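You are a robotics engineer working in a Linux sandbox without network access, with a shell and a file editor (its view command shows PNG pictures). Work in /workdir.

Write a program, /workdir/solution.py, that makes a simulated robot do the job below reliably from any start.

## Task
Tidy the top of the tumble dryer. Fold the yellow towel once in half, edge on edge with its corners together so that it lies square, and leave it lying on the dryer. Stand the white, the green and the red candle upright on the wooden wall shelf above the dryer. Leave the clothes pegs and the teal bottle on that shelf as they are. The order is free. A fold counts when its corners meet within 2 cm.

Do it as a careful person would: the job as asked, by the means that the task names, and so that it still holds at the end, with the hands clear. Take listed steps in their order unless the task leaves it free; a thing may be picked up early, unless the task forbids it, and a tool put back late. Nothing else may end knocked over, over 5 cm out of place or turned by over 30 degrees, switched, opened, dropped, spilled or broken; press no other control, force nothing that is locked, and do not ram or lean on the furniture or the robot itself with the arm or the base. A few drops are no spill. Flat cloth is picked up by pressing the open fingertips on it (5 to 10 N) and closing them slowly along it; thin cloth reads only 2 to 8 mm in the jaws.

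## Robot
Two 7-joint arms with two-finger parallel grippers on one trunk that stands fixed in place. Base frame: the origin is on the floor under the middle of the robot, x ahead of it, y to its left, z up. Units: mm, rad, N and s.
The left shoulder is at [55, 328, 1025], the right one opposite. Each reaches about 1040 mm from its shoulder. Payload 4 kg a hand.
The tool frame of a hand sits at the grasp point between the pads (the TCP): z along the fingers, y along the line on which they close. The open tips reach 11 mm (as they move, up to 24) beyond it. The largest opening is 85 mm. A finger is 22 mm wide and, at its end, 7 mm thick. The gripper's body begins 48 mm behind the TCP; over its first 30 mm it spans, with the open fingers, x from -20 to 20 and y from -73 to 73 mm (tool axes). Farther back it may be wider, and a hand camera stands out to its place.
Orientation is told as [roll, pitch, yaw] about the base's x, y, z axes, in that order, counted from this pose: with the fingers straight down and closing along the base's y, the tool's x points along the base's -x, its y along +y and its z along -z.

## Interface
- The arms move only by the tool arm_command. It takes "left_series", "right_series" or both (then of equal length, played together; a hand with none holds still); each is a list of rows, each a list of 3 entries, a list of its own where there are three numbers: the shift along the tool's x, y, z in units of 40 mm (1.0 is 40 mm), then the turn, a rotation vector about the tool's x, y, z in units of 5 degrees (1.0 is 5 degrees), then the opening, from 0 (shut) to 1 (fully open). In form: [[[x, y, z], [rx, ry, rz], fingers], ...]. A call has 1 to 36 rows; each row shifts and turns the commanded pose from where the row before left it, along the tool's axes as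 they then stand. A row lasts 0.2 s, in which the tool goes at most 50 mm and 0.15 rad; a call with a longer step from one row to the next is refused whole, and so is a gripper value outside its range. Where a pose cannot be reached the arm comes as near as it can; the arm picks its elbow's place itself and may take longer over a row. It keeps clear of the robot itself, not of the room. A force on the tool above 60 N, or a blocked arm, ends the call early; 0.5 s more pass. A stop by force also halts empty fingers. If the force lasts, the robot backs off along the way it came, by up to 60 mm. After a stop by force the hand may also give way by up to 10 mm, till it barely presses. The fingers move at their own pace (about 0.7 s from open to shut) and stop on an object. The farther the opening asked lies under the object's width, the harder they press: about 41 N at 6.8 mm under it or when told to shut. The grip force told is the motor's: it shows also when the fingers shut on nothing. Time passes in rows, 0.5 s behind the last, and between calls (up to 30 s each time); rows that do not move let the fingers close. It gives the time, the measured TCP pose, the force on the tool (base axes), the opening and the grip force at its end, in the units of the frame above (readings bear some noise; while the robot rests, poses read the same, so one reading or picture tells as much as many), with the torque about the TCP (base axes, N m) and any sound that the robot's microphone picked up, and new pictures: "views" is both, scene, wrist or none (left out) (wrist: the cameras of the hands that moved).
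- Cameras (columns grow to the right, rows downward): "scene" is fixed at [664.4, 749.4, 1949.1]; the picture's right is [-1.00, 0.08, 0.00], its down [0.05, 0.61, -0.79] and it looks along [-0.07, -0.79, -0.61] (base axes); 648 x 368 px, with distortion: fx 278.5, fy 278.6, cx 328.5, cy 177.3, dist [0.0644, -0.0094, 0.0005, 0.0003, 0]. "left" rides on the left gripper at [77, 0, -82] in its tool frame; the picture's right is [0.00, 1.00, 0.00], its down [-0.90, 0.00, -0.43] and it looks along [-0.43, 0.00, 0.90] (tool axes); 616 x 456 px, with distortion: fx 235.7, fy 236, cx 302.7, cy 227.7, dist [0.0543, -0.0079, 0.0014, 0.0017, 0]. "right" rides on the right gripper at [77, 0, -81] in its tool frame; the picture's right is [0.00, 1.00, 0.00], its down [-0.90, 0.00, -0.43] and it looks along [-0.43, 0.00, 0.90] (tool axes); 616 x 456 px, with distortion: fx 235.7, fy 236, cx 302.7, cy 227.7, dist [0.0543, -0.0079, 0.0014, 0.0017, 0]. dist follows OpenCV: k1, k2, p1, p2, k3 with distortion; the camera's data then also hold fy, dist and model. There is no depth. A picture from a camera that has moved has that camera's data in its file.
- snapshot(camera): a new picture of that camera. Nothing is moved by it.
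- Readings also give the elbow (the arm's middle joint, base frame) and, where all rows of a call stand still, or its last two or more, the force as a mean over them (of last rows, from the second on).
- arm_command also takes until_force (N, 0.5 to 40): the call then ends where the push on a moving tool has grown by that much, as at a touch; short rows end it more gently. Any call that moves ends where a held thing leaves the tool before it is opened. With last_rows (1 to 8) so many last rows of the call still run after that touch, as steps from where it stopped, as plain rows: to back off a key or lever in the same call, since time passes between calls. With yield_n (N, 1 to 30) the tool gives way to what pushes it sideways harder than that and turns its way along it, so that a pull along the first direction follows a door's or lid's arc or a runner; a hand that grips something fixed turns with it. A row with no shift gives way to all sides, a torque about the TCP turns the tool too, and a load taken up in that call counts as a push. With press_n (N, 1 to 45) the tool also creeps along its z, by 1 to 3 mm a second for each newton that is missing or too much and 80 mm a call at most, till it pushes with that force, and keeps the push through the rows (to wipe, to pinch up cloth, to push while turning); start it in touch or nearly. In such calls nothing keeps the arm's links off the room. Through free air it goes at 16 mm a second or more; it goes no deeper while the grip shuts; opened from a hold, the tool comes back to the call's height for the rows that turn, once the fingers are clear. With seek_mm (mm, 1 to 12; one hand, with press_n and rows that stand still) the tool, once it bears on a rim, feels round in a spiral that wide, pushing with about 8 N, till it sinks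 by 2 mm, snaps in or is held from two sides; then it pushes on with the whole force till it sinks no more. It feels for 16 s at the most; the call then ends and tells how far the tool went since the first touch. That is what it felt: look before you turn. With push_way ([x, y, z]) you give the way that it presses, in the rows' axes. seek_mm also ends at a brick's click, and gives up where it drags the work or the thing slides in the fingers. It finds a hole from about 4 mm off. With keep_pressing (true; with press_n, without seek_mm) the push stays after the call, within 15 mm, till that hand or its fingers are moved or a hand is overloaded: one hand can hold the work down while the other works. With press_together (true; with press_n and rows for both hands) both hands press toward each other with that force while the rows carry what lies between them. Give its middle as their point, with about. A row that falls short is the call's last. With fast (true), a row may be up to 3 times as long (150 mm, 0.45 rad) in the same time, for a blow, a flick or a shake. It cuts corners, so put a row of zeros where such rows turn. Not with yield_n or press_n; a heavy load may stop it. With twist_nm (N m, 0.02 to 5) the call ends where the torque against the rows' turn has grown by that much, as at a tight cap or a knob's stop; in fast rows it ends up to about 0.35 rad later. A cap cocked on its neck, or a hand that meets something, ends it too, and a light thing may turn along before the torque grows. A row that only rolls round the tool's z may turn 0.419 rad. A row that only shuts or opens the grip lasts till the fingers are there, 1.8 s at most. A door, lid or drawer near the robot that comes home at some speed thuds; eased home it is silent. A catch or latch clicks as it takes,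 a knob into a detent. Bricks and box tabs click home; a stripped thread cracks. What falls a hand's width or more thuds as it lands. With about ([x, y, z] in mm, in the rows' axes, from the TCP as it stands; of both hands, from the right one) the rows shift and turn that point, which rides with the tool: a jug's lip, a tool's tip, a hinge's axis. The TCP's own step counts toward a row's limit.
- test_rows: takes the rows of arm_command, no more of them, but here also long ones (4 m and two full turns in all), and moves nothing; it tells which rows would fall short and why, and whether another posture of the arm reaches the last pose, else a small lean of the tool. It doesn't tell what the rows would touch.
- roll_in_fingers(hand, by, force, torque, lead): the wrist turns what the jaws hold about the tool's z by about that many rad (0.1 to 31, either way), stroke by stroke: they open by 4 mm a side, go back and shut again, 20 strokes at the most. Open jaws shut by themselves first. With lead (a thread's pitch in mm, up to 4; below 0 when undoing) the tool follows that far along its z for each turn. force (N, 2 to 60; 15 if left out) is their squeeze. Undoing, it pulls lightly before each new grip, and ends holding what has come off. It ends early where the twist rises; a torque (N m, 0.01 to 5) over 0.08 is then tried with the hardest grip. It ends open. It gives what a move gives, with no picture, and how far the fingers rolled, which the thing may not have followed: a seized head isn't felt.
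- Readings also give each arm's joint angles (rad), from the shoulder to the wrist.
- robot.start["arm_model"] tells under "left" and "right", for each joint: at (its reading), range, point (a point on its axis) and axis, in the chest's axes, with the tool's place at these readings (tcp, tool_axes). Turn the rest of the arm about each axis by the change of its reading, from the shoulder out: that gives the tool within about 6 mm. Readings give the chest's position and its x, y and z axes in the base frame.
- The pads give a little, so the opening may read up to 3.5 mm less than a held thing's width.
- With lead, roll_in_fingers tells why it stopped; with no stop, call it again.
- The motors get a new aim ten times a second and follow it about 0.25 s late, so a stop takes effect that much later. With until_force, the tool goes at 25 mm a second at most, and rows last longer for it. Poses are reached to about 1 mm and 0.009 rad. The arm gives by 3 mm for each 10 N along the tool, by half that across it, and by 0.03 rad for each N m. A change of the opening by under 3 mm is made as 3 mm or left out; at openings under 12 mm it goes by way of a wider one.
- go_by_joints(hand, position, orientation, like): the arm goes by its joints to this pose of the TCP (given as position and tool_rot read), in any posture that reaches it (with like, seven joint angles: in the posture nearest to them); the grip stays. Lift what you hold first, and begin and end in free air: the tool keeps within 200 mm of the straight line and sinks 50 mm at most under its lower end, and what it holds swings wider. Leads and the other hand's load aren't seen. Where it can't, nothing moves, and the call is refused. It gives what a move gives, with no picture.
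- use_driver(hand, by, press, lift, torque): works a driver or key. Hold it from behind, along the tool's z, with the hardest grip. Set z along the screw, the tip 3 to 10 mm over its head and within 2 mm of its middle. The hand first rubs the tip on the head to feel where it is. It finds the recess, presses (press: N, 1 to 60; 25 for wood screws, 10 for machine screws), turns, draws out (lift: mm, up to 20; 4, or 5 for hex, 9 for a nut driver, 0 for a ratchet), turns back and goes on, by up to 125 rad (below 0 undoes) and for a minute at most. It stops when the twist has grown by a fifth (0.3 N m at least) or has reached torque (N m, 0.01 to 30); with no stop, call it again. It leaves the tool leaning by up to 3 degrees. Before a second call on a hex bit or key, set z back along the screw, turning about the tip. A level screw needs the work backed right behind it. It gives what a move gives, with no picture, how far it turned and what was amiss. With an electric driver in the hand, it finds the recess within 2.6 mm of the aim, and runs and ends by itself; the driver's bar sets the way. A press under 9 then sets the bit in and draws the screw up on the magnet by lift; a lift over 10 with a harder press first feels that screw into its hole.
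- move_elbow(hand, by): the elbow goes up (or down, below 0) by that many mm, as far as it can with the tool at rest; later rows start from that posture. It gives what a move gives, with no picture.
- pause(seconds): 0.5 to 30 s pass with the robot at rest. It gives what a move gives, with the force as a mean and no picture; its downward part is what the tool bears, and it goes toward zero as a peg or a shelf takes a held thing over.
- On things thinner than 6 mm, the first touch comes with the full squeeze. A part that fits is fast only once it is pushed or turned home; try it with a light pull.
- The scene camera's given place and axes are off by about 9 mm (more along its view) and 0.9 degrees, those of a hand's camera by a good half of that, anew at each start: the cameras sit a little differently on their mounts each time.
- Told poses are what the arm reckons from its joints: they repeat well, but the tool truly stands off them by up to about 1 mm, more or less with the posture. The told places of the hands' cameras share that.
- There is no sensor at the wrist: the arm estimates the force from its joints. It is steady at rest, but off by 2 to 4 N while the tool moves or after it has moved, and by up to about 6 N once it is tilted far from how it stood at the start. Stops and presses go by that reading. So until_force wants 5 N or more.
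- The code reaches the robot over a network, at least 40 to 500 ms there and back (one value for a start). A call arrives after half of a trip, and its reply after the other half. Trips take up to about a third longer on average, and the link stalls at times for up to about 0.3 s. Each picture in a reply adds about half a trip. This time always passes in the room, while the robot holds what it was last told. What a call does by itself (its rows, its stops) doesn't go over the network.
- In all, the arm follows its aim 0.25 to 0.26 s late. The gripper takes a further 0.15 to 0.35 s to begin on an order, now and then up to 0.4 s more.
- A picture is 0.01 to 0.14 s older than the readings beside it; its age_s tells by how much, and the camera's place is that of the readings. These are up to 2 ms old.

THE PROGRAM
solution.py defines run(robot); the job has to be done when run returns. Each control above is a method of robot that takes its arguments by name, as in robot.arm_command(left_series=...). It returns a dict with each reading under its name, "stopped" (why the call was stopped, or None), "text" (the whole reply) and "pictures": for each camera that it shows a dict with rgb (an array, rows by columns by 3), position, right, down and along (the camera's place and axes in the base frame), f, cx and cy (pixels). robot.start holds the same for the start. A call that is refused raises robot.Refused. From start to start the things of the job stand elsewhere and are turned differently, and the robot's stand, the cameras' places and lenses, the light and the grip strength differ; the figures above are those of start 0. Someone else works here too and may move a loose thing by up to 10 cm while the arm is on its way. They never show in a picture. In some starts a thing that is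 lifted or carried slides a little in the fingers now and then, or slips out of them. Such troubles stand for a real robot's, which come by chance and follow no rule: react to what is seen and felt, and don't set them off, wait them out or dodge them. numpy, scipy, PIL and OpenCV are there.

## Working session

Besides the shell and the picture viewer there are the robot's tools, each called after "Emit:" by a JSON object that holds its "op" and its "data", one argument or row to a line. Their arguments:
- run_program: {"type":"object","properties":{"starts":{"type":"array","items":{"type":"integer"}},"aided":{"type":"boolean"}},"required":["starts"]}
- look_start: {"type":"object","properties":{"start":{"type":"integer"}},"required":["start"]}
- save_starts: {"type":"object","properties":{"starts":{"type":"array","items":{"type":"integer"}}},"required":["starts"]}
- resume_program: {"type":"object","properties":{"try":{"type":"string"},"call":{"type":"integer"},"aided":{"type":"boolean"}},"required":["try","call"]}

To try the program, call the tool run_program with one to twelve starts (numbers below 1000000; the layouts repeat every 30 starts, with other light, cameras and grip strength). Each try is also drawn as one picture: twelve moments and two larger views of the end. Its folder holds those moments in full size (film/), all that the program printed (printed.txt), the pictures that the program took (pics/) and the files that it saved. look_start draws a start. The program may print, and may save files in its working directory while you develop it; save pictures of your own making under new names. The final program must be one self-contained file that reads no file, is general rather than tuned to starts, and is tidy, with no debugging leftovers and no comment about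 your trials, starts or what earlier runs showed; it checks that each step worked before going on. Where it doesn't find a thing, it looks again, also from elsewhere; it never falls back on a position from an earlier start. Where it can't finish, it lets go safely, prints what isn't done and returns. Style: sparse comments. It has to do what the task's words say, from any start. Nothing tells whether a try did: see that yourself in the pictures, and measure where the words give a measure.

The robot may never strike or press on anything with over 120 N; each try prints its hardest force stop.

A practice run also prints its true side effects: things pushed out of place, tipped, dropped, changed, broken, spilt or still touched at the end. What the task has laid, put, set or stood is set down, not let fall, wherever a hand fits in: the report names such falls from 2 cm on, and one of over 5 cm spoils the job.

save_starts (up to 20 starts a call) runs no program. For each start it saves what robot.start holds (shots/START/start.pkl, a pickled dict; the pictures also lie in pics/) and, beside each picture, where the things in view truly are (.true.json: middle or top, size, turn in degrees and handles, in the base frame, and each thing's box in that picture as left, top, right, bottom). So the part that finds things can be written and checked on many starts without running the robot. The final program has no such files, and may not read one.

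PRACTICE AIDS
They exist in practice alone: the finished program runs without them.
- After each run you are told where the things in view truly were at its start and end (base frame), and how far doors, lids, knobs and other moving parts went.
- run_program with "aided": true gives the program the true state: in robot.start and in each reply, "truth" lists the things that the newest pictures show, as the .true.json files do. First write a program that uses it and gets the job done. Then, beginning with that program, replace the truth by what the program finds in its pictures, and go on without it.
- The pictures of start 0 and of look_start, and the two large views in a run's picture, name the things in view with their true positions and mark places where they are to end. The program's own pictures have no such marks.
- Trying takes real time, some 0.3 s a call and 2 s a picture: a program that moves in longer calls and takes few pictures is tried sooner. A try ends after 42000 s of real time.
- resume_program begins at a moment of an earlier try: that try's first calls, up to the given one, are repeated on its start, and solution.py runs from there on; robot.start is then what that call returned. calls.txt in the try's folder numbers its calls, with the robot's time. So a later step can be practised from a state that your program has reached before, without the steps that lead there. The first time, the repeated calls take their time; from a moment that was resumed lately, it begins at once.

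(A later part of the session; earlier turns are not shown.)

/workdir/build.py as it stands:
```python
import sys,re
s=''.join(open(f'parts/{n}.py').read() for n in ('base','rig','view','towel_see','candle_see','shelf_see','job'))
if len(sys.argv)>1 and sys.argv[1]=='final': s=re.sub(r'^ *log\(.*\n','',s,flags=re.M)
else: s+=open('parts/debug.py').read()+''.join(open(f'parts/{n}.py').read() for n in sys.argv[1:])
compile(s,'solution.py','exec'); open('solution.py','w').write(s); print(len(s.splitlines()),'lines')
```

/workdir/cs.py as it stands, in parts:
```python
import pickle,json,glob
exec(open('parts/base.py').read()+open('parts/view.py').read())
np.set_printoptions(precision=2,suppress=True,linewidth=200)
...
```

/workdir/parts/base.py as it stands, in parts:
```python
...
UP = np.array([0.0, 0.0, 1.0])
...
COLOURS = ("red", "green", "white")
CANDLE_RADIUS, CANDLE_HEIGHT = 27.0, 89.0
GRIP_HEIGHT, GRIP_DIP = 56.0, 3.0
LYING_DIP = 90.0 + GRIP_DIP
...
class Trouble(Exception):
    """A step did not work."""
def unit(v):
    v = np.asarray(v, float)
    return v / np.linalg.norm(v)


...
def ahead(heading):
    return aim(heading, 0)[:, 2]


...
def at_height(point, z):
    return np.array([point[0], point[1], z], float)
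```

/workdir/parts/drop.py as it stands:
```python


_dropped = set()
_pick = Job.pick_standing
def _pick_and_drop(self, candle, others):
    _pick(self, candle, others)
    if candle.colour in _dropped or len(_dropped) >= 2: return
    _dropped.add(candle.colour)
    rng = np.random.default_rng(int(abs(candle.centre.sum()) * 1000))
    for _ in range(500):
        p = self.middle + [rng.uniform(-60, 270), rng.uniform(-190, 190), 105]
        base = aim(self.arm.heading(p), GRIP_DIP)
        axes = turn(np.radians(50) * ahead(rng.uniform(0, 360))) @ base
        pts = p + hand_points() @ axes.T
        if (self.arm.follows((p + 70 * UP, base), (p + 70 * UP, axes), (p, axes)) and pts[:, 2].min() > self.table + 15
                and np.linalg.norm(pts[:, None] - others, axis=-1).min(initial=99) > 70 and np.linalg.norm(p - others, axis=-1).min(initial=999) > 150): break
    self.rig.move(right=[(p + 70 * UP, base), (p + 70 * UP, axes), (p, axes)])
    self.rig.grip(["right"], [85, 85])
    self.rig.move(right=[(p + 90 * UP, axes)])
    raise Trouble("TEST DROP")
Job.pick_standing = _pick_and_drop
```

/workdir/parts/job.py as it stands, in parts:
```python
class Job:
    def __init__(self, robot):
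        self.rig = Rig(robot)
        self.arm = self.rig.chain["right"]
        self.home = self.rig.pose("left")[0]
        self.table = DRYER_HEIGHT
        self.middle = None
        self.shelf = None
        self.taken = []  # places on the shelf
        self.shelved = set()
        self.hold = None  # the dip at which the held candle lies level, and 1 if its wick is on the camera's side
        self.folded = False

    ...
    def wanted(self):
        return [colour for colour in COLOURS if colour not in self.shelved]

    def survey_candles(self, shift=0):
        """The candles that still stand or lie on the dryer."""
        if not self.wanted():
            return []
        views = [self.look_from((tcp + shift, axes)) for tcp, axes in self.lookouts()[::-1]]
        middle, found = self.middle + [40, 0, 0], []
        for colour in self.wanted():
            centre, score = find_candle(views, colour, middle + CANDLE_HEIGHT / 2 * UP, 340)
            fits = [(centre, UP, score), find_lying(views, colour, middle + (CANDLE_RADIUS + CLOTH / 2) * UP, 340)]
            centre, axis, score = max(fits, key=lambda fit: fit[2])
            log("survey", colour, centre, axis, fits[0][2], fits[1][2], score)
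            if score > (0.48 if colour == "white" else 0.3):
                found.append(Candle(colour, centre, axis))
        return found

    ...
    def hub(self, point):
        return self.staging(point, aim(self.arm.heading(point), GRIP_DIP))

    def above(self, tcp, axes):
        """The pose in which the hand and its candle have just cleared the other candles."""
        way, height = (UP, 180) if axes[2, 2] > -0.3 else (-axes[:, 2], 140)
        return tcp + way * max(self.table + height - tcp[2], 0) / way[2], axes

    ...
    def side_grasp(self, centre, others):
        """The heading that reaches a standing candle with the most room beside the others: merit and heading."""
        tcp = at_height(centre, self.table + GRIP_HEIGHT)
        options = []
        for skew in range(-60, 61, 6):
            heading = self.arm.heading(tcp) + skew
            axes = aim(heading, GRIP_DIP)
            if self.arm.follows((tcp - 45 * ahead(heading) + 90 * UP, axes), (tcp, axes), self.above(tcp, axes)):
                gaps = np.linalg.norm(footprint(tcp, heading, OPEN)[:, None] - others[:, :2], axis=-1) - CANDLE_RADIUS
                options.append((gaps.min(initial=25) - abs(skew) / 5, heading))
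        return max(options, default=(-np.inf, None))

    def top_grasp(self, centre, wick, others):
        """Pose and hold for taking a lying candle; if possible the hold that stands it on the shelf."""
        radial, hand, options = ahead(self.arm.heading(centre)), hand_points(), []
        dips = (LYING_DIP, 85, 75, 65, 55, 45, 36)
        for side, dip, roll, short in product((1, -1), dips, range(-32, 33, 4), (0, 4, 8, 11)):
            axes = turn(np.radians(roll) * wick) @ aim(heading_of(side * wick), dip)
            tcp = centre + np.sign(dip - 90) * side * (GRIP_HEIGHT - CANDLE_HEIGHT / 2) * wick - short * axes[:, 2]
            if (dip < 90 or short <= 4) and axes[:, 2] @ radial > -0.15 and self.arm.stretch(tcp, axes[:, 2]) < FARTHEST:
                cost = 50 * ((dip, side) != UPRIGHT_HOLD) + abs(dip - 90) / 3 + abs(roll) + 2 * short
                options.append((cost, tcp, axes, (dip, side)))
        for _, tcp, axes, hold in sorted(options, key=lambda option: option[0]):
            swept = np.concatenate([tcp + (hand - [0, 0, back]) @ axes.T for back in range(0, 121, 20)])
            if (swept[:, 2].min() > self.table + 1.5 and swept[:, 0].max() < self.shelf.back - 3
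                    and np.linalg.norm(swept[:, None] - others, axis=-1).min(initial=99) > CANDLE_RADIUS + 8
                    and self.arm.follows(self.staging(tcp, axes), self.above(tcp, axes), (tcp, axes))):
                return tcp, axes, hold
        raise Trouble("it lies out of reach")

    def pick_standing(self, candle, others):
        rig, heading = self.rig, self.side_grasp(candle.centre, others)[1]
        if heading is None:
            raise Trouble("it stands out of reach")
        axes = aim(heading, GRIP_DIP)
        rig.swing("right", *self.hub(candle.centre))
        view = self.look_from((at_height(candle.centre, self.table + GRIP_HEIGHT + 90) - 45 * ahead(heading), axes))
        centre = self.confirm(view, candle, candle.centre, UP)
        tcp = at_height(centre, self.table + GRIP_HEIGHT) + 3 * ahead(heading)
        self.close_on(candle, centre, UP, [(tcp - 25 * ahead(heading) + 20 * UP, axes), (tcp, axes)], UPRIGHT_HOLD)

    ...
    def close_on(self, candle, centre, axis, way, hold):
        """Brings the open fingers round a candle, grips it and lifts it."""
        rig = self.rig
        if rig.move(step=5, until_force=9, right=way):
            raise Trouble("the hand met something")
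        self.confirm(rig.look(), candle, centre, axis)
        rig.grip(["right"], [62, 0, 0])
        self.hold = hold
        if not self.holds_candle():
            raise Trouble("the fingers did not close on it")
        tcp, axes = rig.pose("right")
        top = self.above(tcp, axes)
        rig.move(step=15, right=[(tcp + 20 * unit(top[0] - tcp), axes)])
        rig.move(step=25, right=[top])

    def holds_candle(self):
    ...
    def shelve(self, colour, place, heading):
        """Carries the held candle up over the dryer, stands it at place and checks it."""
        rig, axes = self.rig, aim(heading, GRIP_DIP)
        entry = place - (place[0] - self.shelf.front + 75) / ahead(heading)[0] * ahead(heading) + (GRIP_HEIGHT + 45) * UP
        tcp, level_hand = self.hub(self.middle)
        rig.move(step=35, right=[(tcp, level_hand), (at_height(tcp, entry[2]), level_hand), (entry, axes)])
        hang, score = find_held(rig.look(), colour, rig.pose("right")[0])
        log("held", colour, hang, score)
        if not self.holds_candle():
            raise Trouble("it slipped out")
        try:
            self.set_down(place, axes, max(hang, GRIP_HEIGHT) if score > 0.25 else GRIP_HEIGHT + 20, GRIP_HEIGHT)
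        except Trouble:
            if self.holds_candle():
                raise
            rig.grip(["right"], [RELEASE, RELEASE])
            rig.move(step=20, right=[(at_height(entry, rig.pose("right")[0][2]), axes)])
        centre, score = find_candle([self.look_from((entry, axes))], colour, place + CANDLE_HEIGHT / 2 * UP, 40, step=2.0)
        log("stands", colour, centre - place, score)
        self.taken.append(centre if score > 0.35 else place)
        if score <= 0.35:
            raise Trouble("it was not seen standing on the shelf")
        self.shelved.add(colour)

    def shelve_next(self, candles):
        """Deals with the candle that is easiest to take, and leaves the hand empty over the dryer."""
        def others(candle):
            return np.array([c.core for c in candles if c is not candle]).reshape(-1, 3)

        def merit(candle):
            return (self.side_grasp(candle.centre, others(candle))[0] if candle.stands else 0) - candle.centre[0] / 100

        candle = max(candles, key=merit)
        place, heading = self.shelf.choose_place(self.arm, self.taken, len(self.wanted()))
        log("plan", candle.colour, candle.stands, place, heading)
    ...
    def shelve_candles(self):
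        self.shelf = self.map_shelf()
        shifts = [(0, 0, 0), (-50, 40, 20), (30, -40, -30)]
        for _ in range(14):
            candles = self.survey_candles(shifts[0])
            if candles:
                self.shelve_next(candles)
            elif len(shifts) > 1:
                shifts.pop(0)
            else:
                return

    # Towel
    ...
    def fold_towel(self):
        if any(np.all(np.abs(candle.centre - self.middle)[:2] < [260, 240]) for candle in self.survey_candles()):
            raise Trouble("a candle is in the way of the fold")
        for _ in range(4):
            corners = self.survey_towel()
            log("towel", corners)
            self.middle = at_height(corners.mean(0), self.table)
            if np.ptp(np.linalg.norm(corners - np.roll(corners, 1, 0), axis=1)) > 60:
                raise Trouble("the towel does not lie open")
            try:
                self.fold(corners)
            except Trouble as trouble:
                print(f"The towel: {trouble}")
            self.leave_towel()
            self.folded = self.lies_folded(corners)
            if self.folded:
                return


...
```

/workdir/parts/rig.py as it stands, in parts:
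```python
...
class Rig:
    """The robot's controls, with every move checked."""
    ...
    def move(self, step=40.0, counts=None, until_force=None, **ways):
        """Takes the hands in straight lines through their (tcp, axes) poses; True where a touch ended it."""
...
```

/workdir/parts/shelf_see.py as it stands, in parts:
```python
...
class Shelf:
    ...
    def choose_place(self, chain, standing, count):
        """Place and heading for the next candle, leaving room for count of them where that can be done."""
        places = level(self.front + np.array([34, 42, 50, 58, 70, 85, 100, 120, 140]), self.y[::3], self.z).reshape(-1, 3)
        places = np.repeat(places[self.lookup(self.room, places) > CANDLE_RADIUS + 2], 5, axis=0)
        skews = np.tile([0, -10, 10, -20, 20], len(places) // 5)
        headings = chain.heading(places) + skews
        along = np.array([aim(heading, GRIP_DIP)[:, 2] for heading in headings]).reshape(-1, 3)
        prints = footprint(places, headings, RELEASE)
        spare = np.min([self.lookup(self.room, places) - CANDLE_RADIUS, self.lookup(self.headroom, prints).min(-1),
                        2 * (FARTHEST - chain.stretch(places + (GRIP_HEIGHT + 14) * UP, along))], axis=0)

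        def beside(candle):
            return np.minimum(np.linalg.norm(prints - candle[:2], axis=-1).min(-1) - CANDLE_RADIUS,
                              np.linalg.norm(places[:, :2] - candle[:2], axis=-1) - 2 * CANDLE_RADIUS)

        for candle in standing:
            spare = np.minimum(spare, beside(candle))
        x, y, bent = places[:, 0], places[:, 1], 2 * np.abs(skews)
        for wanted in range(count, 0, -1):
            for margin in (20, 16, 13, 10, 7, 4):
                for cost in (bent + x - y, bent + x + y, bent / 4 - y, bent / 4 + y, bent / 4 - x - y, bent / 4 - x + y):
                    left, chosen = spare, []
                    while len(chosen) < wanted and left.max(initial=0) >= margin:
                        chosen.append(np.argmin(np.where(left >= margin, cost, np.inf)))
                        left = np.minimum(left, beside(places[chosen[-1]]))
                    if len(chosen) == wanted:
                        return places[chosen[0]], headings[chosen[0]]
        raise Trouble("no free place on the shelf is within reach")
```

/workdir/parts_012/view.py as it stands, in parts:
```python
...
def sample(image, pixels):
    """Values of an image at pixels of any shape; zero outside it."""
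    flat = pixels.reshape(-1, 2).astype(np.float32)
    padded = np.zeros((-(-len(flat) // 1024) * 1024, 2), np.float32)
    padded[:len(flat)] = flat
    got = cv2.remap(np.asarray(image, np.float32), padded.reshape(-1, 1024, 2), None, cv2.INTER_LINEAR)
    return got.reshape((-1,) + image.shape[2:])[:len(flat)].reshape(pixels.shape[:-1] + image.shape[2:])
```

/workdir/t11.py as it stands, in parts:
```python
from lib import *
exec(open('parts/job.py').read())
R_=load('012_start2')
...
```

```bash
cd /workdir && cp -r parts parts_014 && python - <<'E'
def sub(f,a,b):
    s=open(f).read(); assert s.count(a)==1,(f,a,s.count(a)); open(f,'w').write(s.replace(a,b))
J='parts/job.py'
sub('parts/base.py','GRIP_HEIGHT, GRIP_DIP = 56.0, 3.0','GRIP_HEIGHT, GRIP_DIP = 46.0, 4.0')
sub('parts/view.py','np.zeros((-(-len(flat) // 1024) * 1024, 2), np.float32)','np.zeros(((len(flat) // 1024 + 1) * 1024, 2), np.float32)')
sub('parts/shelf_see.py','(GRIP_HEIGHT + 14) * UP, along','(GRIP_HEIGHT + 18) * UP, along')
sub(J,"(UP, 180) if axes","(UP, 170) if axes")
sub(J,"(tcp - 45 * ahead(heading) + 90 * UP, axes), (tcp, axes), self.above","(tcp - 45 * ahead(heading) + 100 * UP, axes), (tcp, axes), self.above")
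sub(J,"self.table + GRIP_HEIGHT + 90)","self.table + GRIP_HEIGHT + 100)")
sub(J,"(tcp - 25 * ahead(heading) + 20 * UP, axes)","(tcp - 25 * ahead(heading) + 25 * UP, axes)")
sub(J,"tcp = centre + np.sign(dip - 90) * side * (GRIP_HEIGHT - CANDLE_HEIGHT / 2) * wick - short * axes[:, 2]","tcp = centre + (dip - 90) / 4 * side * wick - short * axes[:, 2]")
sub(J,'''        rig.move(step=15, right=[(tcp + 20 * unit(top[0] - tcp), axes)])
        rig.move(step=25, right=[top])
''','''        rig.move(step=25, counts=[2, 1], right=[(tcp + 20 * unit(top[0] - tcp), axes), top])
''')
sub(J,'''(GRIP_HEIGHT + 45) * UP
        tcp, level_hand = self.hub(self.middle)
        rig.move(step=35, right=[(tcp, level_hand), (at_height(tcp, entry[2]), level_hand), (entry, axes)])
''','''(GRIP_HEIGHT + 55) * UP
        rig.move(right=[self.hub(self.middle), (entry - 60 * UP, axes), (entry, axes)])
''')
sub(J,"if score > 0.25 else GRIP_HEIGHT + 20, GRIP_HEIGHT)","if score > 0.25 else GRIP_HEIGHT + 25, GRIP_HEIGHT)")
sub(J,'''        self.shelved = set()
''','''        self.shelved = set()
        self.tries = dict.fromkeys(COLOURS, 0)
''')
sub(J,'''            return (self.side_grasp(candle.centre, others(candle))[0] if candle.stands else 0) - candle.centre[0] / 100

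        candle = max(candles, key=merit)
''','''            ease = self.side_grasp(candle.centre, others(candle))[0] if candle.stands else 0
            return max(ease, -30) - candle.centre[0] / 100 - 15 * self.tries[candle.colour]

        candle = max(candles, key=merit)
        self.tries[candle.colour] += 1
''')
sub(J,'''        shifts = [(0, 0, 0), (-50, 40, 20), (30, -40, -30)]
        for _ in range(14):
            candles = self.survey_candles(shifts[0])
            if candles:
                self.shelve_next(candles)
            elif len(shifts) > 1:
                shifts.pop(0)
            else:
                return
''','''        while self.wanted():
            candles = self.survey_candles() or self.survey_candles([-50, 40, 20]) or self.survey_candles([30, -40, -30])
            if not candles:
                raise Trouble("no more candles were found on the dryer")
            if min(self.tries[candle.colour] for candle in candles) >= 8:
                raise Trouble("the remaining candles could not be moved")
            self.shelve_next(candles)
''')
sub(J,'''        if not self.wanted():
            return []
''','')
sub(J,'''        if any(np.all(np.abs(candle.centre - self.middle)[:2] < [260, 240]) for candle in self.survey_candles()):
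''','''        left_over = self.survey_candles() if self.wanted() else []
        if any(np.all(np.abs(candle.centre - self.middle)[:2] < [260, 240]) for candle in left_over):
''')
E
cat >> parts/drop.py <<'E'
_fails = []
_grip = Rig.grip
def _bad_pinch(self, sides, openings, **options):
    r = _grip(self, sides, openings, **options)
    if len(sides) == 2 and openings[-1] == 0 and not _fails:
        _fails.append(1)
        _grip(self, ["left"], [30, 30]); self.opening["left"] = 0.0
        self.state = dict(self.state, left_gripper_width=0.0)
    return r
Rig.grip = _bad_pinch
E
sed -i 's/rng.uniform(-190, 190), 105\]/rng.uniform(-190, 190), 100]/' parts/drop.py; python build.py drop; python t11.py
```

```text
1098 lines
  none [829.4 134.3 879. ] -121.48053817855222
[550, -70, 850] {'direct': 19, 'other': 60, 'none': 1} 0.04822609126567841
[600, -270, 850] {'direct': 17, 'other': 63, 'none': 0} 0.048552075028419496
  none [868.2 142.  879. ] 64.23178488998724
  none [854.8  88.7 879. ] 65.9053650249509
  none [827.8  71.8 879. ] 92.08892612270243
  none [865.    2.1 879. ] 76.53029738244443
[600, -70, 850] {'direct': 12, 'other': 64, 'none': 4} 0.048862156271934507
```

Emit:
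{"op": "run_program", "data": {
  "starts": [20,21,22,23,28,29,47,34],
  "aided": true
}}

```text
start 20: the program ran to its end; ended at 519 s after 211 calls; force stops 0; side effects: none; picture: runs/015_start20/film.png
truly, at the start (base frame, mm): face towel middle [550.0, -121.0, 853.0], its own corners [[376.0, 59.0, 853.0], [374.0, -285.0, 853.0], [715.0, -293.0, 853.0], [717.0, 50.0, 853.0]], 100% lying open; tumble dryer top top [585.0, -120.0, 850.0], turned -90.0 degrees; pillar candle middle [842.0, 46.0, 894.0], turned -63.0 degrees; laundry shelf top [800.0, -340.0, 1450.0], turned -90.0 degrees; pillar candle middle [783.0, -331.0, 894.0], turned 175.0 degrees; pillar candle middle [816.0, -80.0, 894.0], turned -10.0 degrees; tumble dryer power button middle [294.0, -270.0, 760.0], slid to -0.0 (shut 0.0, open 2.0); tumble dryer program dial middle [286.0, -115.0, 776.0], turned to -0.0 degrees (shut 0.0, open 315.0); tumble dryer water tank middle [368.0, 68.0, 768.0], slid to 0.0 (shut 0.0, open 200.0)
truly, at the end (base frame, mm): face towel middle [470.0, -13.0, 858.0], its own corners [[445.0, 140.0, 853.0], [568.0, -167.0, 853.0], [566.0, -172.0, 859.0], [517.0, 154.0, 855.0]], 50% lying open; tumble dryer top top [585.0, -120.0, 850.0], turned -90.0 degrees; pillar candle middle [755.0, -525.0, 1494.0], turned 153.0 degrees; pillar candle middle [755.0, -298.0, 1494.0], turned 177.0 degrees; pillar candle middle [756.0, -405.0, 1494.0], turned -93.0 degrees; clothes peg middle [790.0, -238.0, 1455.0], turned -1.0 degrees; clothes peg middle [788.0, -199.0, 1455.0], turned 3.0 degrees; tumble dryer program dial middle [286.0, -115.0, 776.0], turned to -0.0 degrees (shut 0.0, open 315.0); tumble dryer water tank middle [368.0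, 68.0, 768.0], slid to 0.0 (shut 0.0, open 200.0)
truly, parts that move: tumble dryer power button slides from 0 (shut) to 2 (open) mm: -0 at the start, -0 to -0 on the way, -0 at the end; tumble dryer program dial turns from 0 (shut) to 315 (open) degrees: -0 at the start, -0 to -0 on the way, -0 at the end; tumble dryer water tank slides from 0 (shut) to 200 (open) mm: 0 at the start, 0 to 0 on the way, 0 at the end
The green candle: the hand met something
The red candle: TEST DROP
The white candle: TEST DROP
The towel: a hand holds no cloth
Gave up: the towel's corners were not seen
Not done: the towel is not folded

start 21: the program ran to its end; ended at 524 s after 224 calls; force stops 0; side effects: none; picture: runs/015_start21/film.png
truly, at the start (base frame, mm): face towel middle [550.0, -121.0, 853.0], its own corners [[376.0, 59.0, 853.0], [374.0, -285.0, 853.0], [715.0, -293.0, 853.0], [717.0, 50.0, 853.0]], 100% lying open; tumble dryer top top [585.0, -120.0, 850.0], turned -90.0 degrees; pillar candle middle [833.0, 95.0, 894.0], turned 62.0 degrees; laundry shelf top [800.0, -340.0, 1450.0], turned -90.0 degrees; pillar candle middle [703.0, -346.0, 894.0], turned -84.0 degrees; pillar candle middle [835.0, -52.0, 894.0], turned 118.0 degrees; tumble dryer start button middle [294.0, -375.0, 760.0], slid to -0.0 (shut 0.0, open 2.0); tumble dryer power button middle [294.0, -270.0, 760.0], slid to -0.0 (shut 0.0, open 2.0); tumble dryer program dial middle [286.0, -115.0, 776.0], turned to -0.0 degrees (shut 0.0, open 315.0); tumble dryer water tank middle [368.0, 68.0, 768.0], slid to 0.0 (shut 0.0, open 200.0)
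truly, at the end (base frame, mm): face towel middle [510.0, -120.0, 856.0], its own corners [[597.0, 51.0, 853.0], [581.0, -291.0, 853.0], [589.0, -285.0, 859.0], [569.0, 54.0, 857.0]], 53% lying open; tumble dryer top top [585.0, -120.0, 850.0], turned -90.0 degrees; pillar candle middle [755.0, -396.0, 1494.0], turned 178.0 degrees; laundry shelf top [800.0, -340.0, 1450.0], turned -90.0 degrees; pillar candle middle [753.0, -610.0, 1494.0], turned 146.0 degrees; pillar candle middle [757.0, -300.0, 1494.0], turned 101.0 degrees; tumble dryer program dial middle [286.0, -115.0, 776.0], turned to -0.0 degrees (shut 0.0, open 315.0); tumble dryer water tank middle [368.0, 68.0, 768.0], slid to 0.0 (shut 0.0, open 200.0); clothes peg middle [787.0, -121.0, 1455.0], turned 4.0 degrees; clothes peg middle [789.0, -156.0, 1455.0], turned 0.0 degrees; clothes peg middle [792.0, -80.0, 1455.0], turned -4.0 degrees; clothes peg middle [788.0, -199.0, 1455.0], turned 3.0 degrees; clothes peg middle [789.0, -39.0, 1455.0], turned 1.0 degrees
truly, parts that move: tumble dryer start button slides from 0 (shut) to 2 (open) mm: -0 at the start, -0 to -0 on the way, -0 at the end; tumble dryer power button slides from 0 (shut) to 2 (open) mm: -0 at the start, -0 to -0 on the way, -0 at the end; tumble dryer program dial turns from 0 (shut) to 315 (open) degrees: -0 at the start, -0 to -0 on the way, -0 at the end; tumble dryer water tank slides from 0 (shut) to 200 (open) mm: 0 at the start, 0 to 0 on the way, 0 at the end
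The green candle: TEST DROP
The white candle: TEST DROP
The towel: a hand holds no cloth
Done.

start 22: the program ran to its end; ended at 629 s after 246 calls; force stops 0; side effects: none; picture: runs/015_start22/film.png
truly, at the start (base frame, mm): face towel middle [550.0, -171.0, 853.0], its own corners [[376.0, 9.0, 853.0], [374.0, -335.0, 853.0], [715.0, -343.0, 853.0], [717.0, 0.0, 853.0]], 100% lying open; tumble dryer top top [585.0, -170.0, 850.0], turned -90.0 degrees; pillar candle middle [782.0, 27.0, 894.0], turned -75.0 degrees; laundry shelf top [800.0, -390.0, 1450.0], turned -90.0 degrees; pillar candle middle [781.0, -170.0, 894.0], turned -2.0 degrees; pillar candle middle [825.0, -293.0, 894.0], turned -161.0 degrees; tumble dryer power button middle [294.0, -320.0, 760.0], slid to -0.0 (shut 0.0, open 2.0); tumble dryer program dial middle [286.0, -165.0, 776.0], turned to -0.0 degrees (shut 0.0, open 315.0)
truly, at the end (base frame, mm): face towel middle [520.0, -169.0, 856.0], its own corners [[617.0, -2.0, 853.0], [583.0, -343.0, 853.0], [592.0, -337.0, 859.0], [586.0, 3.0, 858.0]], 53% lying open; tumble dryer top top [585.0, -170.0, 850.0], turned -90.0 degrees; pillar candle middle [755.0, -585.0, 1494.0], turned -65.0 degrees; pillar candle middle [759.0, -720.0, 1494.0], turned 69.0 degrees; pillar candle middle [754.0, -346.0, 1494.0], turned 166.0 degrees; tumble dryer program dial middle [286.0, -165.0, 776.0], turned to -0.0 degrees (shut 0.0, open 315.0); tumble dryer water tank middle [368.0, 18.0, 768.0], slid to 0.0 (shut 0.0, open 200.0); clothes peg middle [787.0, -171.0, 1455.0], turned 4.0 degrees; clothes peg middle [789.0, -206.0, 1455.0], turned 0.0 degrees; clothes peg middle [792.0, -130.0, 1455.0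], turned -4.0 degrees; clothes peg middle [788.0, -249.0, 1455.0], turned 3.0 degrees; clothes peg middle [789.0, -89.0, 1455.0], turned 1.0 degrees
truly, parts that move: tumble dryer power button slides from 0 (shut) to 2 (open) mm: -0 at the start, -0 to -0 on the way, -0 at the end; tumble dryer program dial turns from 0 (shut) to 315 (open) degrees: -0 at the start, -0 to -0 on the way, -0 at the end; tumble dryer water tank slides from 0 (shut) to 200 (open) mm: 0 at the start, 0 to 0 on the way, 0 at the end
The green candle: TEST DROP
The white candle: TEST DROP
The green candle: stopped in row 6 (right hand): the held thing left the tool; the commanded pose is now the measured one
The towel: a hand holds no cloth
Done.

start 23: the program ran to its end; ended at 580 s after 230 calls; force stops 0; side effects: none; picture: runs/015_start23/film.png
truly, at the start (base frame, mm): face towel middle [550.0, -71.0, 853.0], its own corners [[376.0, 109.0, 853.0], [374.0, -235.0, 853.0], [715.0, -243.0, 853.0], [717.0, 100.0, 853.0]], 100% lying open; tumble dryer top top [585.0, -70.0, 850.0], turned -90.0 degrees; pillar candle middle [712.0, 145.0, 894.0], turned 95.0 degrees; laundry shelf top [800.0, -290.0, 1450.0], turned -90.0 degrees; pillar candle middle [827.0, -314.0, 894.0], turned 0.0 degrees; pillar candle middle [794.0, 25.0, 894.0], turned -80.0 degrees; tumble dryer start button middle [294.0, -325.0, 760.0], slid to -0.0 (shut 0.0, open 2.0); tumble dryer power button middle [294.0, -220.0, 760.0], slid to -0.0 (shut 0.0, open 2.0); tumble dryer water tank middle [368.0, 118.0, 768.0], slid to 0.0 (shut 0.0, open 200.0)
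truly, at the end (base frame, mm): face towel middle [518.0, -66.0, 856.0], its own corners [[599.0, 105.0, 853.0], [578.0, -235.0, 853.0], [587.0, -239.0, 859.0], [604.0, 102.0, 857.0]], 52% lying open; tumble dryer top top [585.0, -70.0, 850.0], turned -90.0 degrees; pillar candle middle [755.0, -352.0, 1494.0], turned -73.0 degrees; pillar candle middle [756.0, -566.0, 1494.0], turned -154.0 degrees; pillar candle middle [757.0, -250.0, 1494.0], turned -75.0 degrees; tumble dryer program dial middle [286.0, -65.0, 776.0], turned to -0.0 degrees (shut 0.0, open 315.0); tumble dryer water tank middle [368.0, 118.0, 768.0], slid to 0.0 (shut 0.0, open 200.0)
truly, parts that move: tumble dryer start button slides from 0 (shut) to 2 (open) mm: -0 at the start, -0 to -0 on the way, -0 at the end; tumble dryer power button slides from 0 (shut) to 2 (open) mm: -0 at the start, -0 to -0 on the way, -0 at the end; tumble dryer water tank slides from 0 (shut) to 200 (open) mm: 0 at the start, 0 to 0 on the way, 0 at the end; tumble dryer program dial turns from 0 (shut) to 315 (open) degrees: -0 at the start, -0 to -0 on the way, -0 at the end
The white candle: TEST DROP
The green candle: TEST DROP
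The towel: a hand holds no cloth
Gave up: the towel does not lie open
Not done: the towel is not folded

start 28: the program ran to its end; ended at 533 s after 227 calls; force stops 0; side effects: none; picture: runs/015_start28/film.png
truly, at the start (base frame, mm): face towel middle [550.0, -121.0, 853.0], its own corners [[376.0, 59.0, 853.0], [374.0, -285.0, 853.0], [715.0, -293.0, 853.0], [717.0, 50.0, 853.0]], 100% lying open; tumble dryer top top [585.0, -120.0, 850.0], turned -90.0 degrees; pillar candle middle [813.0, -105.0, 894.0], turned 46.0 degrees; laundry shelf top [800.0, -340.0, 1450.0], turned -90.0 degrees; pillar candle middle [751.0, -339.0, 894.0], turned -4.0 degrees; pillar candle middle [821.0, 13.0, 894.0], turned 113.0 degrees; tumble dryer power button middle [294.0, -270.0, 760.0], slid to -0.0 (shut 0.0, open 2.0); tumble dryer program dial middle [286.0, -115.0, 776.0], turned to -0.0 degrees (shut 0.0, open 315.0); tumble dryer water tank middle [368.0, 68.0, 768.0], slid to 0.0 (shut 0.0, open 200.0)
truly, at the end (base frame, mm): face towel middle [469.0, -23.0, 859.0], its own corners [[437.0, 115.0, 853.0], [561.0, -181.0, 853.0], [565.0, -178.0, 859.0], [482.0, 134.0, 853.0]], 48% lying open; tumble dryer top top [585.0, -120.0, 850.0], turned -90.0 degrees; pillar candle middle [758.0, -297.0, 1494.0], turned 48.0 degrees; laundry shelf top [800.0, -340.0, 1450.0], turned -90.0 degrees; pillar candle middle [756.0, -400.0, 1494.0], turned 89.0 degrees; pillar candle middle [803.0, -487.0, 1494.0], turned 122.0 degrees; clothes peg middle [790.0, -238.0, 1455.0], turned -1.0 degrees; clothes peg middle [788.0, -199.0, 1455.0], turned 3.0 degrees; tumble dryer program dial middle [286.0, -115.0, 776.0], turned to -0.0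 degrees (shut 0.0, open 315.0); tumble dryer water tank middle [368.0, 68.0, 768.0], slid to 0.0 (shut 0.0, open 200.0)
truly, parts that move: tumble dryer power button slides from 0 (shut) to 2 (open) mm: -0 at the start, -0 to -0 on the way, -0 at the end; tumble dryer program dial turns from 0 (shut) to 315 (open) degrees: -0 at the start, -0 to -0 on the way, -0 at the end; tumble dryer water tank slides from 0 (shut) to 200 (open) mm: 0 at the start, 0 to 0 on the way, 0 at the end
The green candle: TEST DROP
The red candle: TEST DROP
The towel: a hand holds no cloth
Gave up: the towel's corners were not seen
Not done: the towel is not folded

start 29: the program ran to its end; ended at 525 s after 221 calls; force stops 0; side effects: none; picture: runs/015_start29/film.png
truly, at the start (base frame, mm): face towel middle [550.0, -121.0, 853.0], its own corners [[376.0, 59.0, 853.0], [374.0, -285.0, 853.0], [715.0, -293.0, 853.0], [717.0, 50.0, 853.0]], 100% lying open; tumble dryer top top [585.0, -120.0, 850.0], turned -90.0 degrees; pillar candle middle [826.0, 129.0, 894.0], turned 156.0 degrees; laundry shelf top [800.0, -340.0, 1450.0], turned -90.0 degrees; pillar candle middle [680.0, -344.0, 894.0], turned -29.0 degrees; pillar candle middle [778.0, -99.0, 894.0], turned -50.0 degrees; tumble dryer program dial middle [286.0, -115.0, 776.0], turned to -0.0 degrees (shut 0.0, open 315.0); tumble dryer water tank middle [368.0, 68.0, 768.0], slid to 0.0 (shut 0.0, open 200.0)
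truly, at the end (base frame, mm): face towel middle [506.0, -116.0, 856.0], its own corners [[570.0, 67.0, 853.0], [586.0, -276.0, 853.0], [597.0, -281.0, 859.0], [566.0, 57.0, 859.0]], 54% lying open; tumble dryer top top [585.0, -120.0, 850.0], turned -90.0 degrees; pillar candle middle [757.0, -526.0, 1494.0], turned -168.0 degrees; laundry shelf top [800.0, -340.0, 1450.0], turned -90.0 degrees; pillar candle middle [756.0, -298.0, 1494.0], turned -37.0 degrees; pillar candle middle [747.0, -404.0, 1494.0], turned -118.0 degrees; tumble dryer program dial middle [286.0, -115.0, 776.0], turned to -0.0 degrees (shut 0.0, open 315.0); tumble dryer water tank middle [368.0, 68.0, 768.0], slid to 0.0 (shut 0.0, open 200.0)
truly, parts that move: tumble dryer program dial turns from 0 (shut) to 315 (open) degrees: -0 at the start, -0 to -0 on the way, -0 at the end; tumble dryer water tank slides from 0 (shut) to 200 (open) mm: 0 at the start, 0 to 0 on the way, 0 at the end
The red candle: TEST DROP
The white candle: TEST DROP
The towel: a hand holds no cloth
Gave up: the towel does not lie open
Not done: the towel is not folded

start 47: the program ran to its end; ended at 954 s after 375 calls; force stops 0; side effects: stand candle tipped; stand candle was dropped, not set down; picture: runs/015_start47/film.png
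truly, at the start (base frame, mm): face towel middle [600.0, -171.0, 853.0], its own corners [[426.0, 9.0, 853.0], [424.0, -335.0, 853.0], [765.0, -343.0, 853.0], [767.0, 0.0, 853.0]], 100% lying open; tumble dryer top top [635.0, -170.0, 850.0], turned -90.0 degrees; pillar candle middle [741.0, 49.0, 894.0], turned 79.0 degrees; laundry shelf top [850.0, -390.0, 1450.0], turned -90.0 degrees; pillar candle middle [762.0, -440.0, 894.0], turned -99.0 degrees; pillar candle middle [842.0, -172.0, 894.0], turned 162.0 degrees; tumble dryer power button middle [344.0, -320.0, 760.0], slid to -0.0 (shut 0.0, open 2.0); tumble dryer start button middle [344.0, -425.0, 760.0], slid to -0.0 (shut 0.0, open 2.0); tumble dryer program dial middle [336.0, -165.0, 776.0], turned to -0.0 degrees (shut 0.0, open 315.0)
truly, at the end (base frame, mm): face towel middle [600.0, -171.0, 853.0], its own corners [[427.0, 9.0, 853.0], [425.0, -335.0, 853.0], [766.0, -343.0, 853.0], [766.0, 0.0, 853.0]], 100% lying open; tumble dryer top top [635.0, -170.0, 850.0], turned -90.0 degrees; pillar candle middle [572.0, -93.0, 880.0], turned 22.0 degrees; pillar candle middle [797.0, -394.0, 1494.0], turned -29.0 degrees; pillar candle middle [855.0, -345.0, 1494.0], turned 127.0 degrees; tumble dryer program dial middle [336.0, -165.0, 776.0], turned to -0.0 degrees (shut 0.0, open 315.0); tumble dryer water tank middle [418.0, 18.0, 768.0], slid to 0.0 (shut 0.0, open 200.0); clothes peg middle [837.0, -171.0, 1455.0], turned 4.0 degrees; clothes peg middle [839.0, -206.0, 1455.0], turned 0.0 degrees; clothes peg middle [842.0, -130.0, 1455.0], turned -4.0 degrees; clothes peg middle [838.0, -249.0, 1455.0], turned 3.0 degrees; clothes peg middle [839.0, -89.0, 1455.0], turned 1.0 degrees
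truly, parts that move: tumble dryer power button slides from 0 (shut) to 2 (open) mm: -0 at the start, -0 to -0 on the way, -0 at the end; tumble dryer start button slides from 0 (shut) to 2 (open) mm: -0 at the start, -0 to -0 on the way, -0 at the end; tumble dryer program dial turns from 0 (shut) to 315 (open) degrees: -0 at the start, -0 to -0 on the way, -0 at the end; tumble dryer water tank slides from 0 (shut) to 200 (open) mm: 0 at the start, 0 to 0 on the way, 0 at the end
The white candle: TEST DROP
The green candle: stopped in row 7 (right hand): the held thing left the tool; the commanded pose is now the measured one
The white candle: stopped in row 6 (right hand): the held thing left the tool; the commanded pose is now the measured one
The green candle: stopped in row 6 (right hand): the held thing left the tool; the commanded pose is now the measured one
The white candle: it is not where it was seen
The green candle: go_by_joints was refused: it found no way there; nothing moved
The white candle: it is not where it was seen
The white candle: it is not where it was seen
The green candle: go_by_joints was refused: it found no way there; nothing moved
The white candle: it is not where it was seen
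The white candle: it is not where it was seen
The white candle: it is not where it was seen
Gave up: the remaining candles could not be moved
Gave up: a candle is in the way of the fold
Not done: the white candle is not on the shelf; the towel is not folded

start 34: the program ran to its end; ended at 845 s after 315 calls; force stops 0; side effects: none; picture: runs/015_start34/film.png
truly, at the start (base frame, mm): face towel middle [550.0, -71.0, 853.0], its own corners [[376.0, 109.0, 853.0], [374.0, -235.0, 853.0], [715.0, -243.0, 853.0], [717.0, 100.0, 853.0]], 100% lying open; tumble dryer top top [585.0, -70.0, 850.0], turned -90.0 degrees; pillar candle middle [799.0, 194.0, 894.0], turned -104.0 degrees; laundry shelf top [800.0, -290.0, 1450.0], turned -90.0 degrees; pillar candle middle [768.0, -297.0, 894.0], turned 139.0 degrees; pillar candle middle [774.0, -70.0, 894.0], turned -43.0 degrees; tumble dryer start button middle [294.0, -325.0, 760.0], slid to -0.0 (shut 0.0, open 2.0); tumble dryer power button middle [294.0, -220.0, 760.0], slid to -0.0 (shut 0.0, open 2.0); tumble dryer water tank middle [368.0, 118.0, 768.0], slid to 0.0 (shut 0.0, open 200.0)
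truly, at the end (base frame, mm): face towel middle [476.0, 48.0, 859.0], its own corners [[429.0, 176.0, 853.0], [568.0, -105.0, 853.0], [571.0, -108.0, 859.0], [481.0, 199.0, 853.0]], 47% lying open; tumble dryer top top [585.0, -70.0, 850.0], turned -90.0 degrees; pillar candle middle [756.0, -586.0, 1494.0], turned -155.0 degrees; laundry shelf top [800.0, -290.0, 1450.0], turned -90.0 degrees; pillar candle middle [755.0, -459.0, 1494.0], turned 178.0 degrees; pillar candle middle [756.0, -250.0, 1494.0], turned 179.0 degrees; tumble dryer water tank middle [368.0, 118.0, 768.0], slid to 0.0 (shut 0.0, open 200.0); clothes peg middle [790.0, -188.0, 1455.0], turned -1.0 degrees; clothes peg middle [788.0, -149.0, 1455.0], turned 3.0 degrees; clothes peg middle [789.0, -106.0, 1455.0], turned 0.0 degrees; tumble dryer program dial middle [286.0, -65.0, 776.0], turned to -0.0 degrees (shut 0.0, open 315.0)
truly, parts that move: tumble dryer start button slides from 0 (shut) to 2 (open) mm: -0 at the start, -0 to -0 on the way, -0 at the end; tumble dryer power button slides from 0 (shut) to 2 (open) mm: -0 at the start, -0 to -0 on the way, -0 at the end; tumble dryer water tank slides from 0 (shut) to 200 (open) mm: 0 at the start, 0 to 0 on the way, 0 at the end; tumble dryer program dial turns from 0 (shut) to 315 (open) degrees: -0 at the start, -0 to -0 on the way, -0 at the end
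The green candle: TEST DROP
The white candle: stopped in row 24 (right hand): the arm was blocked (forearm on something outside); the commanded pose is now the measured one
The red candle: TEST DROP
The white candle: the right hand fell short of [801. 195. 897.]
The white candle: stopped in row 24 (right hand): the arm was blocked (forearm on something outside); the commanded pose is now the measured one
The green candle: go_by_joints was refused: it found no way there; nothing moved
The white candle: stopped in row 24 (right hand): the arm was blocked (hand on something outside); the commanded pose is now the measured one
The towel: a hand holds no cloth
Gave up: the towel's corners were not seen
Not done: the towel is not folded
```

```bash
cd /workdir; echo == 34; grep -B2 "blocked (\|fell short" runs/015_start34/log.txt | grep "^#\|^conf" | grep -v PIC | cut -c1-200 | head -12; echo == 20; grep -B3 "met something" runs/015_start20/log.txt | cut -c1-330; echo == low poses; grep -h "close_on arm_c" runs/015_start*/log.txt | grep "standing" | grep ", 89[0-9]\.[0-9]\], 8[45]" | sed 's/.*arm_c//' | cut -c1-110 | sort -t, -k2 -n | tail -12
```

```text
== 34
confirm white [-2.7 -1.   0. ] 0.77
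# 52 shelve_candles>shelve_next>pick_standing>close_on arm_c 149.3 ([803.1, 196.5, 922.8], 85.1, [-0.6, -3.3, -2.7], [0.6, 1.2, 0.0, 1.2, -0.0, -0.8, -0.0]) stopped in row 24 (right hand): the arm was
confirm white [-1.7 -1.3  0. ] 0.74
# 82 shelve_candles>shelve_next>pick_standing>close_on arm_c 242.3 ([803.5, 195.7, 914.8], 85.1, [0.1, -1.2, -3.0], [0.6, 1.2, 0.0, 1.2, -0.0, -0.8, -0.0])  
confirm white [-0.3 -0.7  0. ] 0.75
# 94 shelve_candles>shelve_next>pick_standing>close_on arm_c 286.9 ([800.9, 195.0, 911.3], 85.1, [-1.5, -1.4, -1.6], [0.6, 1.2, -0.0, 1.2, -0.0, -0.8, 0.0]) stopped in row 24 (right hand): the arm was
confirm white [-2.3 -0.7  0. ] 0.78
# 165 shelve_candles>shelve_next>pick_standing>close_on arm_c 492.6 ([804.8, 198.2, 930.6], 85.1, [-0.1, -1.6, -1.8], [0.6, 1.2, 0.0, 1.2, -0.0, -0.8, 0.0]) stopped in row 24 (right hand): the arm was
== 20
# 33 shelve_candles>shelve_next>pick_standing>look_from PIC 13 [[[376, 59, 853], [374, -285, 853], [715, -293, 853], [717, 50, 853], 854.0], (842, 46, 894, 0), (783, -331, 894, 0), (816, -80, 894, 0)]
confirm green [-2.  0.  0.] 0.73
# 34 shelve_candles>shelve_next>pick_standing>close_on arm_c 92.7 ([784.7, -332.7, 897.7], 85.2, [-0.3, 2.5, 1.4], [0.0, 1.1, 0.0, 1.9, -0.0, -1.3, -0.0]) stopped in row 24 (right hand): the force on the tool changed by as much as was asked; the commanded pose now lies on the row's line, as far along as the tool got [[[376, 59, 
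PRINT The green candle: the hand met something
== low poses
 134.0 ([817.6, -79.5, 899.6], 85.2, [-3.6, 2.2, 8.8], [0.3, 1.1, 0.0, 1.7, 0.0, -1.1, -0.0])  
 185.8 ([834.3, -52.8, 897.8], 85.2, [0.0, -0.8, 3.5], [0.3, 1.1, 0.0, 1.6, -0.0, -1.0, -0.0])  
 138.4 ([823.1, 11.7, 898.4], 85.3, [-0.2, -1.4, 5.2], [0.7, 1.2, 0.1, 1.3, -0.8, -1.0, 0.4])  
 203.4 ([792.6, 25.5, 899.4], 85.2, [1.3, 0.8, 6.0], [0.7, 1.2, 0.1, 1.4, -0.8, -1.1, 0.3])  
 141.6 ([783.2, 27.5, 898.7], 85.3, [-2.2, -1.6, 3.0], [0.5, 1.1, 0.0, 1.6, -0.0, -1.1, 0.0])  
 372.7 ([762.2, 28.5, 899.4], 85.2, [-1.1, 3.7, 8.6], [0.5, 1.1, 0.0, 1.7, -0.0, -1.1, -0.0])  
 185.6 ([843.6, 50.0, 896.9], 84.8, [0.0, 0.8, 5.3], [0.1, 1.4, -0.0, 0.8, 1.3, -1.1, -0.9])  
 83.3 ([741.3, 50.7, 898.9], 85.2, [1.6, 2.7, 3.2], [0.5, 1.1, 0.0, 1.7, -0.0, -1.2, -0.0])  
 136.9 ([836.8, 98.2, 897.3], 85.2, [-0.3, -0.5, 2.2], [0.5, 1.2, 0.0, 1.3, -0.0, -0.9, -0.0])  
 135.4 ([831.4, 131.2, 896.7], 85.3, [-2.5, 0.8, 7.2], [0.5, 1.2, 0.0, 1.3, -0.0, -0.8, -0.0])  
 98.1 ([710.5, 142.8, 899.2], 85.2, [2.0, -2.1, 2.7], [0.6, 1.1, 0.0, 1.6, -0.0, -1.1, -0.0])  
 701.9 ([799.6, 195.1, 897.4], 85.1, [0.8, -2.9, 1.5], [0.6, 1.2, 0.0, 1.2, -0.0, -0.8, -0.0])  
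```

```bash
cd /workdir && echo == 47; grep "^survey\|^study\|^top\|^confirm\|^PRINT\|^plan\|REFUSED\|^set" runs/015_start47/log.txt | cut -c1-130 | sed -n '14,75p'; grep -B3 -A1 REFUSED runs/015_start47/log.txt | cut -c1-190 | sed 's/shelve_candles>shelve_next>//' | head -16
```

```text
== 47
PRINT The green candle: stopped in row 7 (right hand): the held thing left the tool; the commanded pose is now the measured one
survey red [ 840.9 -171.   895.6] [0. 0. 1.] 0.76 0.23 0.76
survey green [ 549.9 -398.3  880.1] [1.  0.1 0. ] 0.16 0.75 0.75
survey white [ 653.4 -107.8  880.1] [-0.4  0.9  0. ] 0.4 0.87 0.87
plan red True [ 858.  -346.  1449.4] -1.28
confirm red [-1.7 -2.   0. ] 0.79
confirm red [0.7 0.  0. ] 0.78
set [-1.3  0.1 54.9] 56.0 [0.3, 3.0, -0.3]
survey green [ 552.9 -393.8  880.1] [1. 0. 0.] 0.18 0.77 0.77
survey white [ 652.9 -107.8  880.1] [-0.4  0.9  0. ] 0.41 0.87 0.87
plan green False [ 800.  -394.  1449.4] 14.95
study green [ 552.4 -395.3  880.1] [1. 0. 0.] 3 0.69
top [-1. -0. -0.] [ 553.4 -395.3  880.1] [-0.1 -0.  -1. ] (94.0, -1)
confirm green [ 2.  -0.3  0. ] 0.72
set [-0.1  1.1 34.6] 52.0 [-1.1, 2.0, 1.0]
survey green [ 540.4 -247.8  880.1] [-0.6  0.8  0. ] 0.18 0.52 0.52
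survey white [ 652.9 -107.8  880.1] [-0.4  0.9  0. ] 0.4 0.87 0.87
plan white False [ 800.  -394.  1449.4] 14.95
study white [ 652.9 -107.8  880.1] [-0.4  0.9  0. ] 3 0.89
top [ 0.4 -0.9 -0. ] [ 653.3 -108.8  880.1] [-0.   0.1 -1. ] (94.0, 1)
confirm white [0.3 0.3 0. ] 0.48
PRINT The white candle: stopped in row 6 (right hand): the held thing left the tool; the commanded pose is now the measured one
survey green [ 539.9 -247.8  880.1] [-0.6  0.8  0. ] 0.19 0.54 0.54
survey white [570.9 -90.8 880.1] [-0.4  0.9  0. ] 0.41 0.84 0.84
plan green False [ 800.  -394.  1449.4] 14.95
study green [ 540.9 -247.8  880.1] [-0.6  0.8  0. ] 3 0.75
top [-0.6  0.8  0. ] [ 540.3 -247.1  880.1] [ 0.  -0.1 -1. ] (94.0, 1)
confirm green [ 2. -1.  0.] 0.66
PRINT The green candle: stopped in row 6 (right hand): the held thing left the tool; the commanded pose is now the measured one
survey green [ 537.9 -263.8  880.1] [-0.7  0.7  0. ] 0.19 0.55 0.55
survey white [570.9 -90.3 880.1] [-0.4  0.9  0. ] 0.39 0.85 0.85
plan white False [ 800.  -394.  1449.4] 14.95
study white [570.9 -91.3 880.1] [-0.4  0.9  0. ] 3 0.89
top [ 0.4 -0.9 -0. ] [571.3 -92.3 880.1] [-0.   0.1 -1. ] (94.0, 1)
confirm white [-5.7 12.7  0. ] 0.41
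PRINT The white candle: it is not where it was seen
survey green [ 538.4 -263.3  880.1] [-0.7  0.7  0. ] 0.2 0.54 0.54
survey white [570.4 -91.3 880.1] [-0.4  0.9  0. ] 0.4 0.85 0.85
plan green False [ 800.  -394.  1449.4] 14.95
study green [ 538.4 -264.3  880.1] [-0.7  0.7  0. ] 3 0.76
top [-0.7  0.7  0. ] [ 537.7 -263.7  880.1] [ 0.1 -0.  -1. ] (94.0, 1)
confirm green [-0.3  1.   0. ] 0.61
# 195 shelve_candles>shelve_next>pick_lying go_by_joints REFUSED it found no way there; nothing moved
# 197 shelve_candles>shelve_next>pick_lying go_by_joints REFUSED it found no way there; nothing moved
PRINT The green candle: go_by_joints was refused: it found no way there; nothing moved
set [-0.   0.9 25.6] 52.0 [-2.2, 1.1, 1.9]
survey green [ 703.4 -243.8  880.1] [-0.4  0.9  0. ] 0.2 0.71 0.71
survey white [570.9 -90.8 880.1] [-0.4  0.9  0. ] 0.38 0.85 0.85
plan white False [ 800.  -394.  1449.4] 14.95
study white [571.9 -91.8 880.1] [-0.4  0.9  0. ] 3 0.89
top [ 0.4 -0.9 -0. ] [572.3 -92.8 880.1] [-0.   0.1 -1. ] (94.0, 1)
confirm white [-8.3 16.3  0. ] 0.42
PRINT The white candle: it is not where it was seen
survey green [ 702.9 -243.8  880.1] [-0.4  0.9  0. ] 0.2 0.7 0.7
survey white [570.9 -90.8 880.1] [-0.4  0.9  0. ] 0.4 0.85 0.85
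plan white False [ 800.  -394.  1449.4] 14.95
study white [571.4 -91.3 880.1] [-0.4  0.9  0. ] 3 0.89
top [ 0.4 -0.9 -0. ] [571.8 -92.3 880.1] [-0.   0.1 -1. ] (94.0, 1)
confirm white [-7.  15.3  0. ] 0.39
PRINT The white candle: it is not where it was seen
survey green [ 702.9 -243.8  880.1] [-0.4  0.9  0. ] 0.2 0.71 0.71
survey white [570.4 -90.8 880.1] [-0.4  0.9  0. ] 0.39 0.85 0.85
# 192 pick_lying>close_on arm_c 476.9 ([538.5, -263.7, 880.9], 53.3, [-0.9, -0.2, 0.5], [0.1, 0.6, -0.0, 1.7, 0.1, 0.9, 2.2])  
# 193 pick_lying>close_on arm_c 478.7 ([532.9, -258.4, 991.1], 53.3, [-0.6, 0.0, -4.0], [0.2, 0.4, -0.0, 1.5, 0.1, 1.2, 2.2])  
# 194 pick_lying>withdraw arm_c 480.6 ([552.6, -255.4, 1091.4], 53.3, [-0.7, 1.9, -2.0], [0.2, 0.4, -0.0, 1.2, 0.1, 1.5, 2.2])  
# 195 pick_lying go_by_joints REFUSED it found no way there; nothing moved
# 196 pick_lying arm_c 483.4 ([583.9, -208.0, 1091.7], 53.3, [0.6, 2.4, -2.1], [-0.2, 0.2, -0.1, 1.8, -0.9, 0.9, 2.2])  
# 197 pick_lying go_by_joints REFUSED it found no way there; nothing moved
PRINT The green candle: go_by_joints was refused: it found no way there; nothing moved
--
# 261 pick_lying>close_on arm_c 665.6 ([704.7, -244.7, 879.6], 53.3, [-1.6, -0.5, 2.9], [0.1, 1.0, -0.0, 0.8, -0.0, 1.4, -1.3])  
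# 262 pick_lying>close_on arm_c 667.6 ([707.2, -251.7, 989.9], 53.3, [-0.9, 2.3, -1.3], [0.1, 1.0, -0.0, 0.5, -0.1, 1.7, -1.3])  
# 263 pick_lying>withdraw arm_c 670.2 ([549.5, -269.8, 1091.7], 52.7, [-0.5, -1.1, -2.2], [0.1, 0.5, -0.0, 1.1, -0.1, 1.6, -1.3])  
# 264 pick_lying go_by_joints REFUSED it found no way there; nothing moved
# 265 pick_lying arm_c 672.7 ([583.5, -214.7, 1091.3], 52.7, [-0.1, -1.1, -2.9], [0.4, 0.1, -0.0, 1.9, 0.7, 0.6, -1.5])  
# 266 pick_lying go_by_joints REFUSED it found no way there; nothing moved
PRINT The green candle: go_by_joints was refused: it found no way there; nothing moved
```

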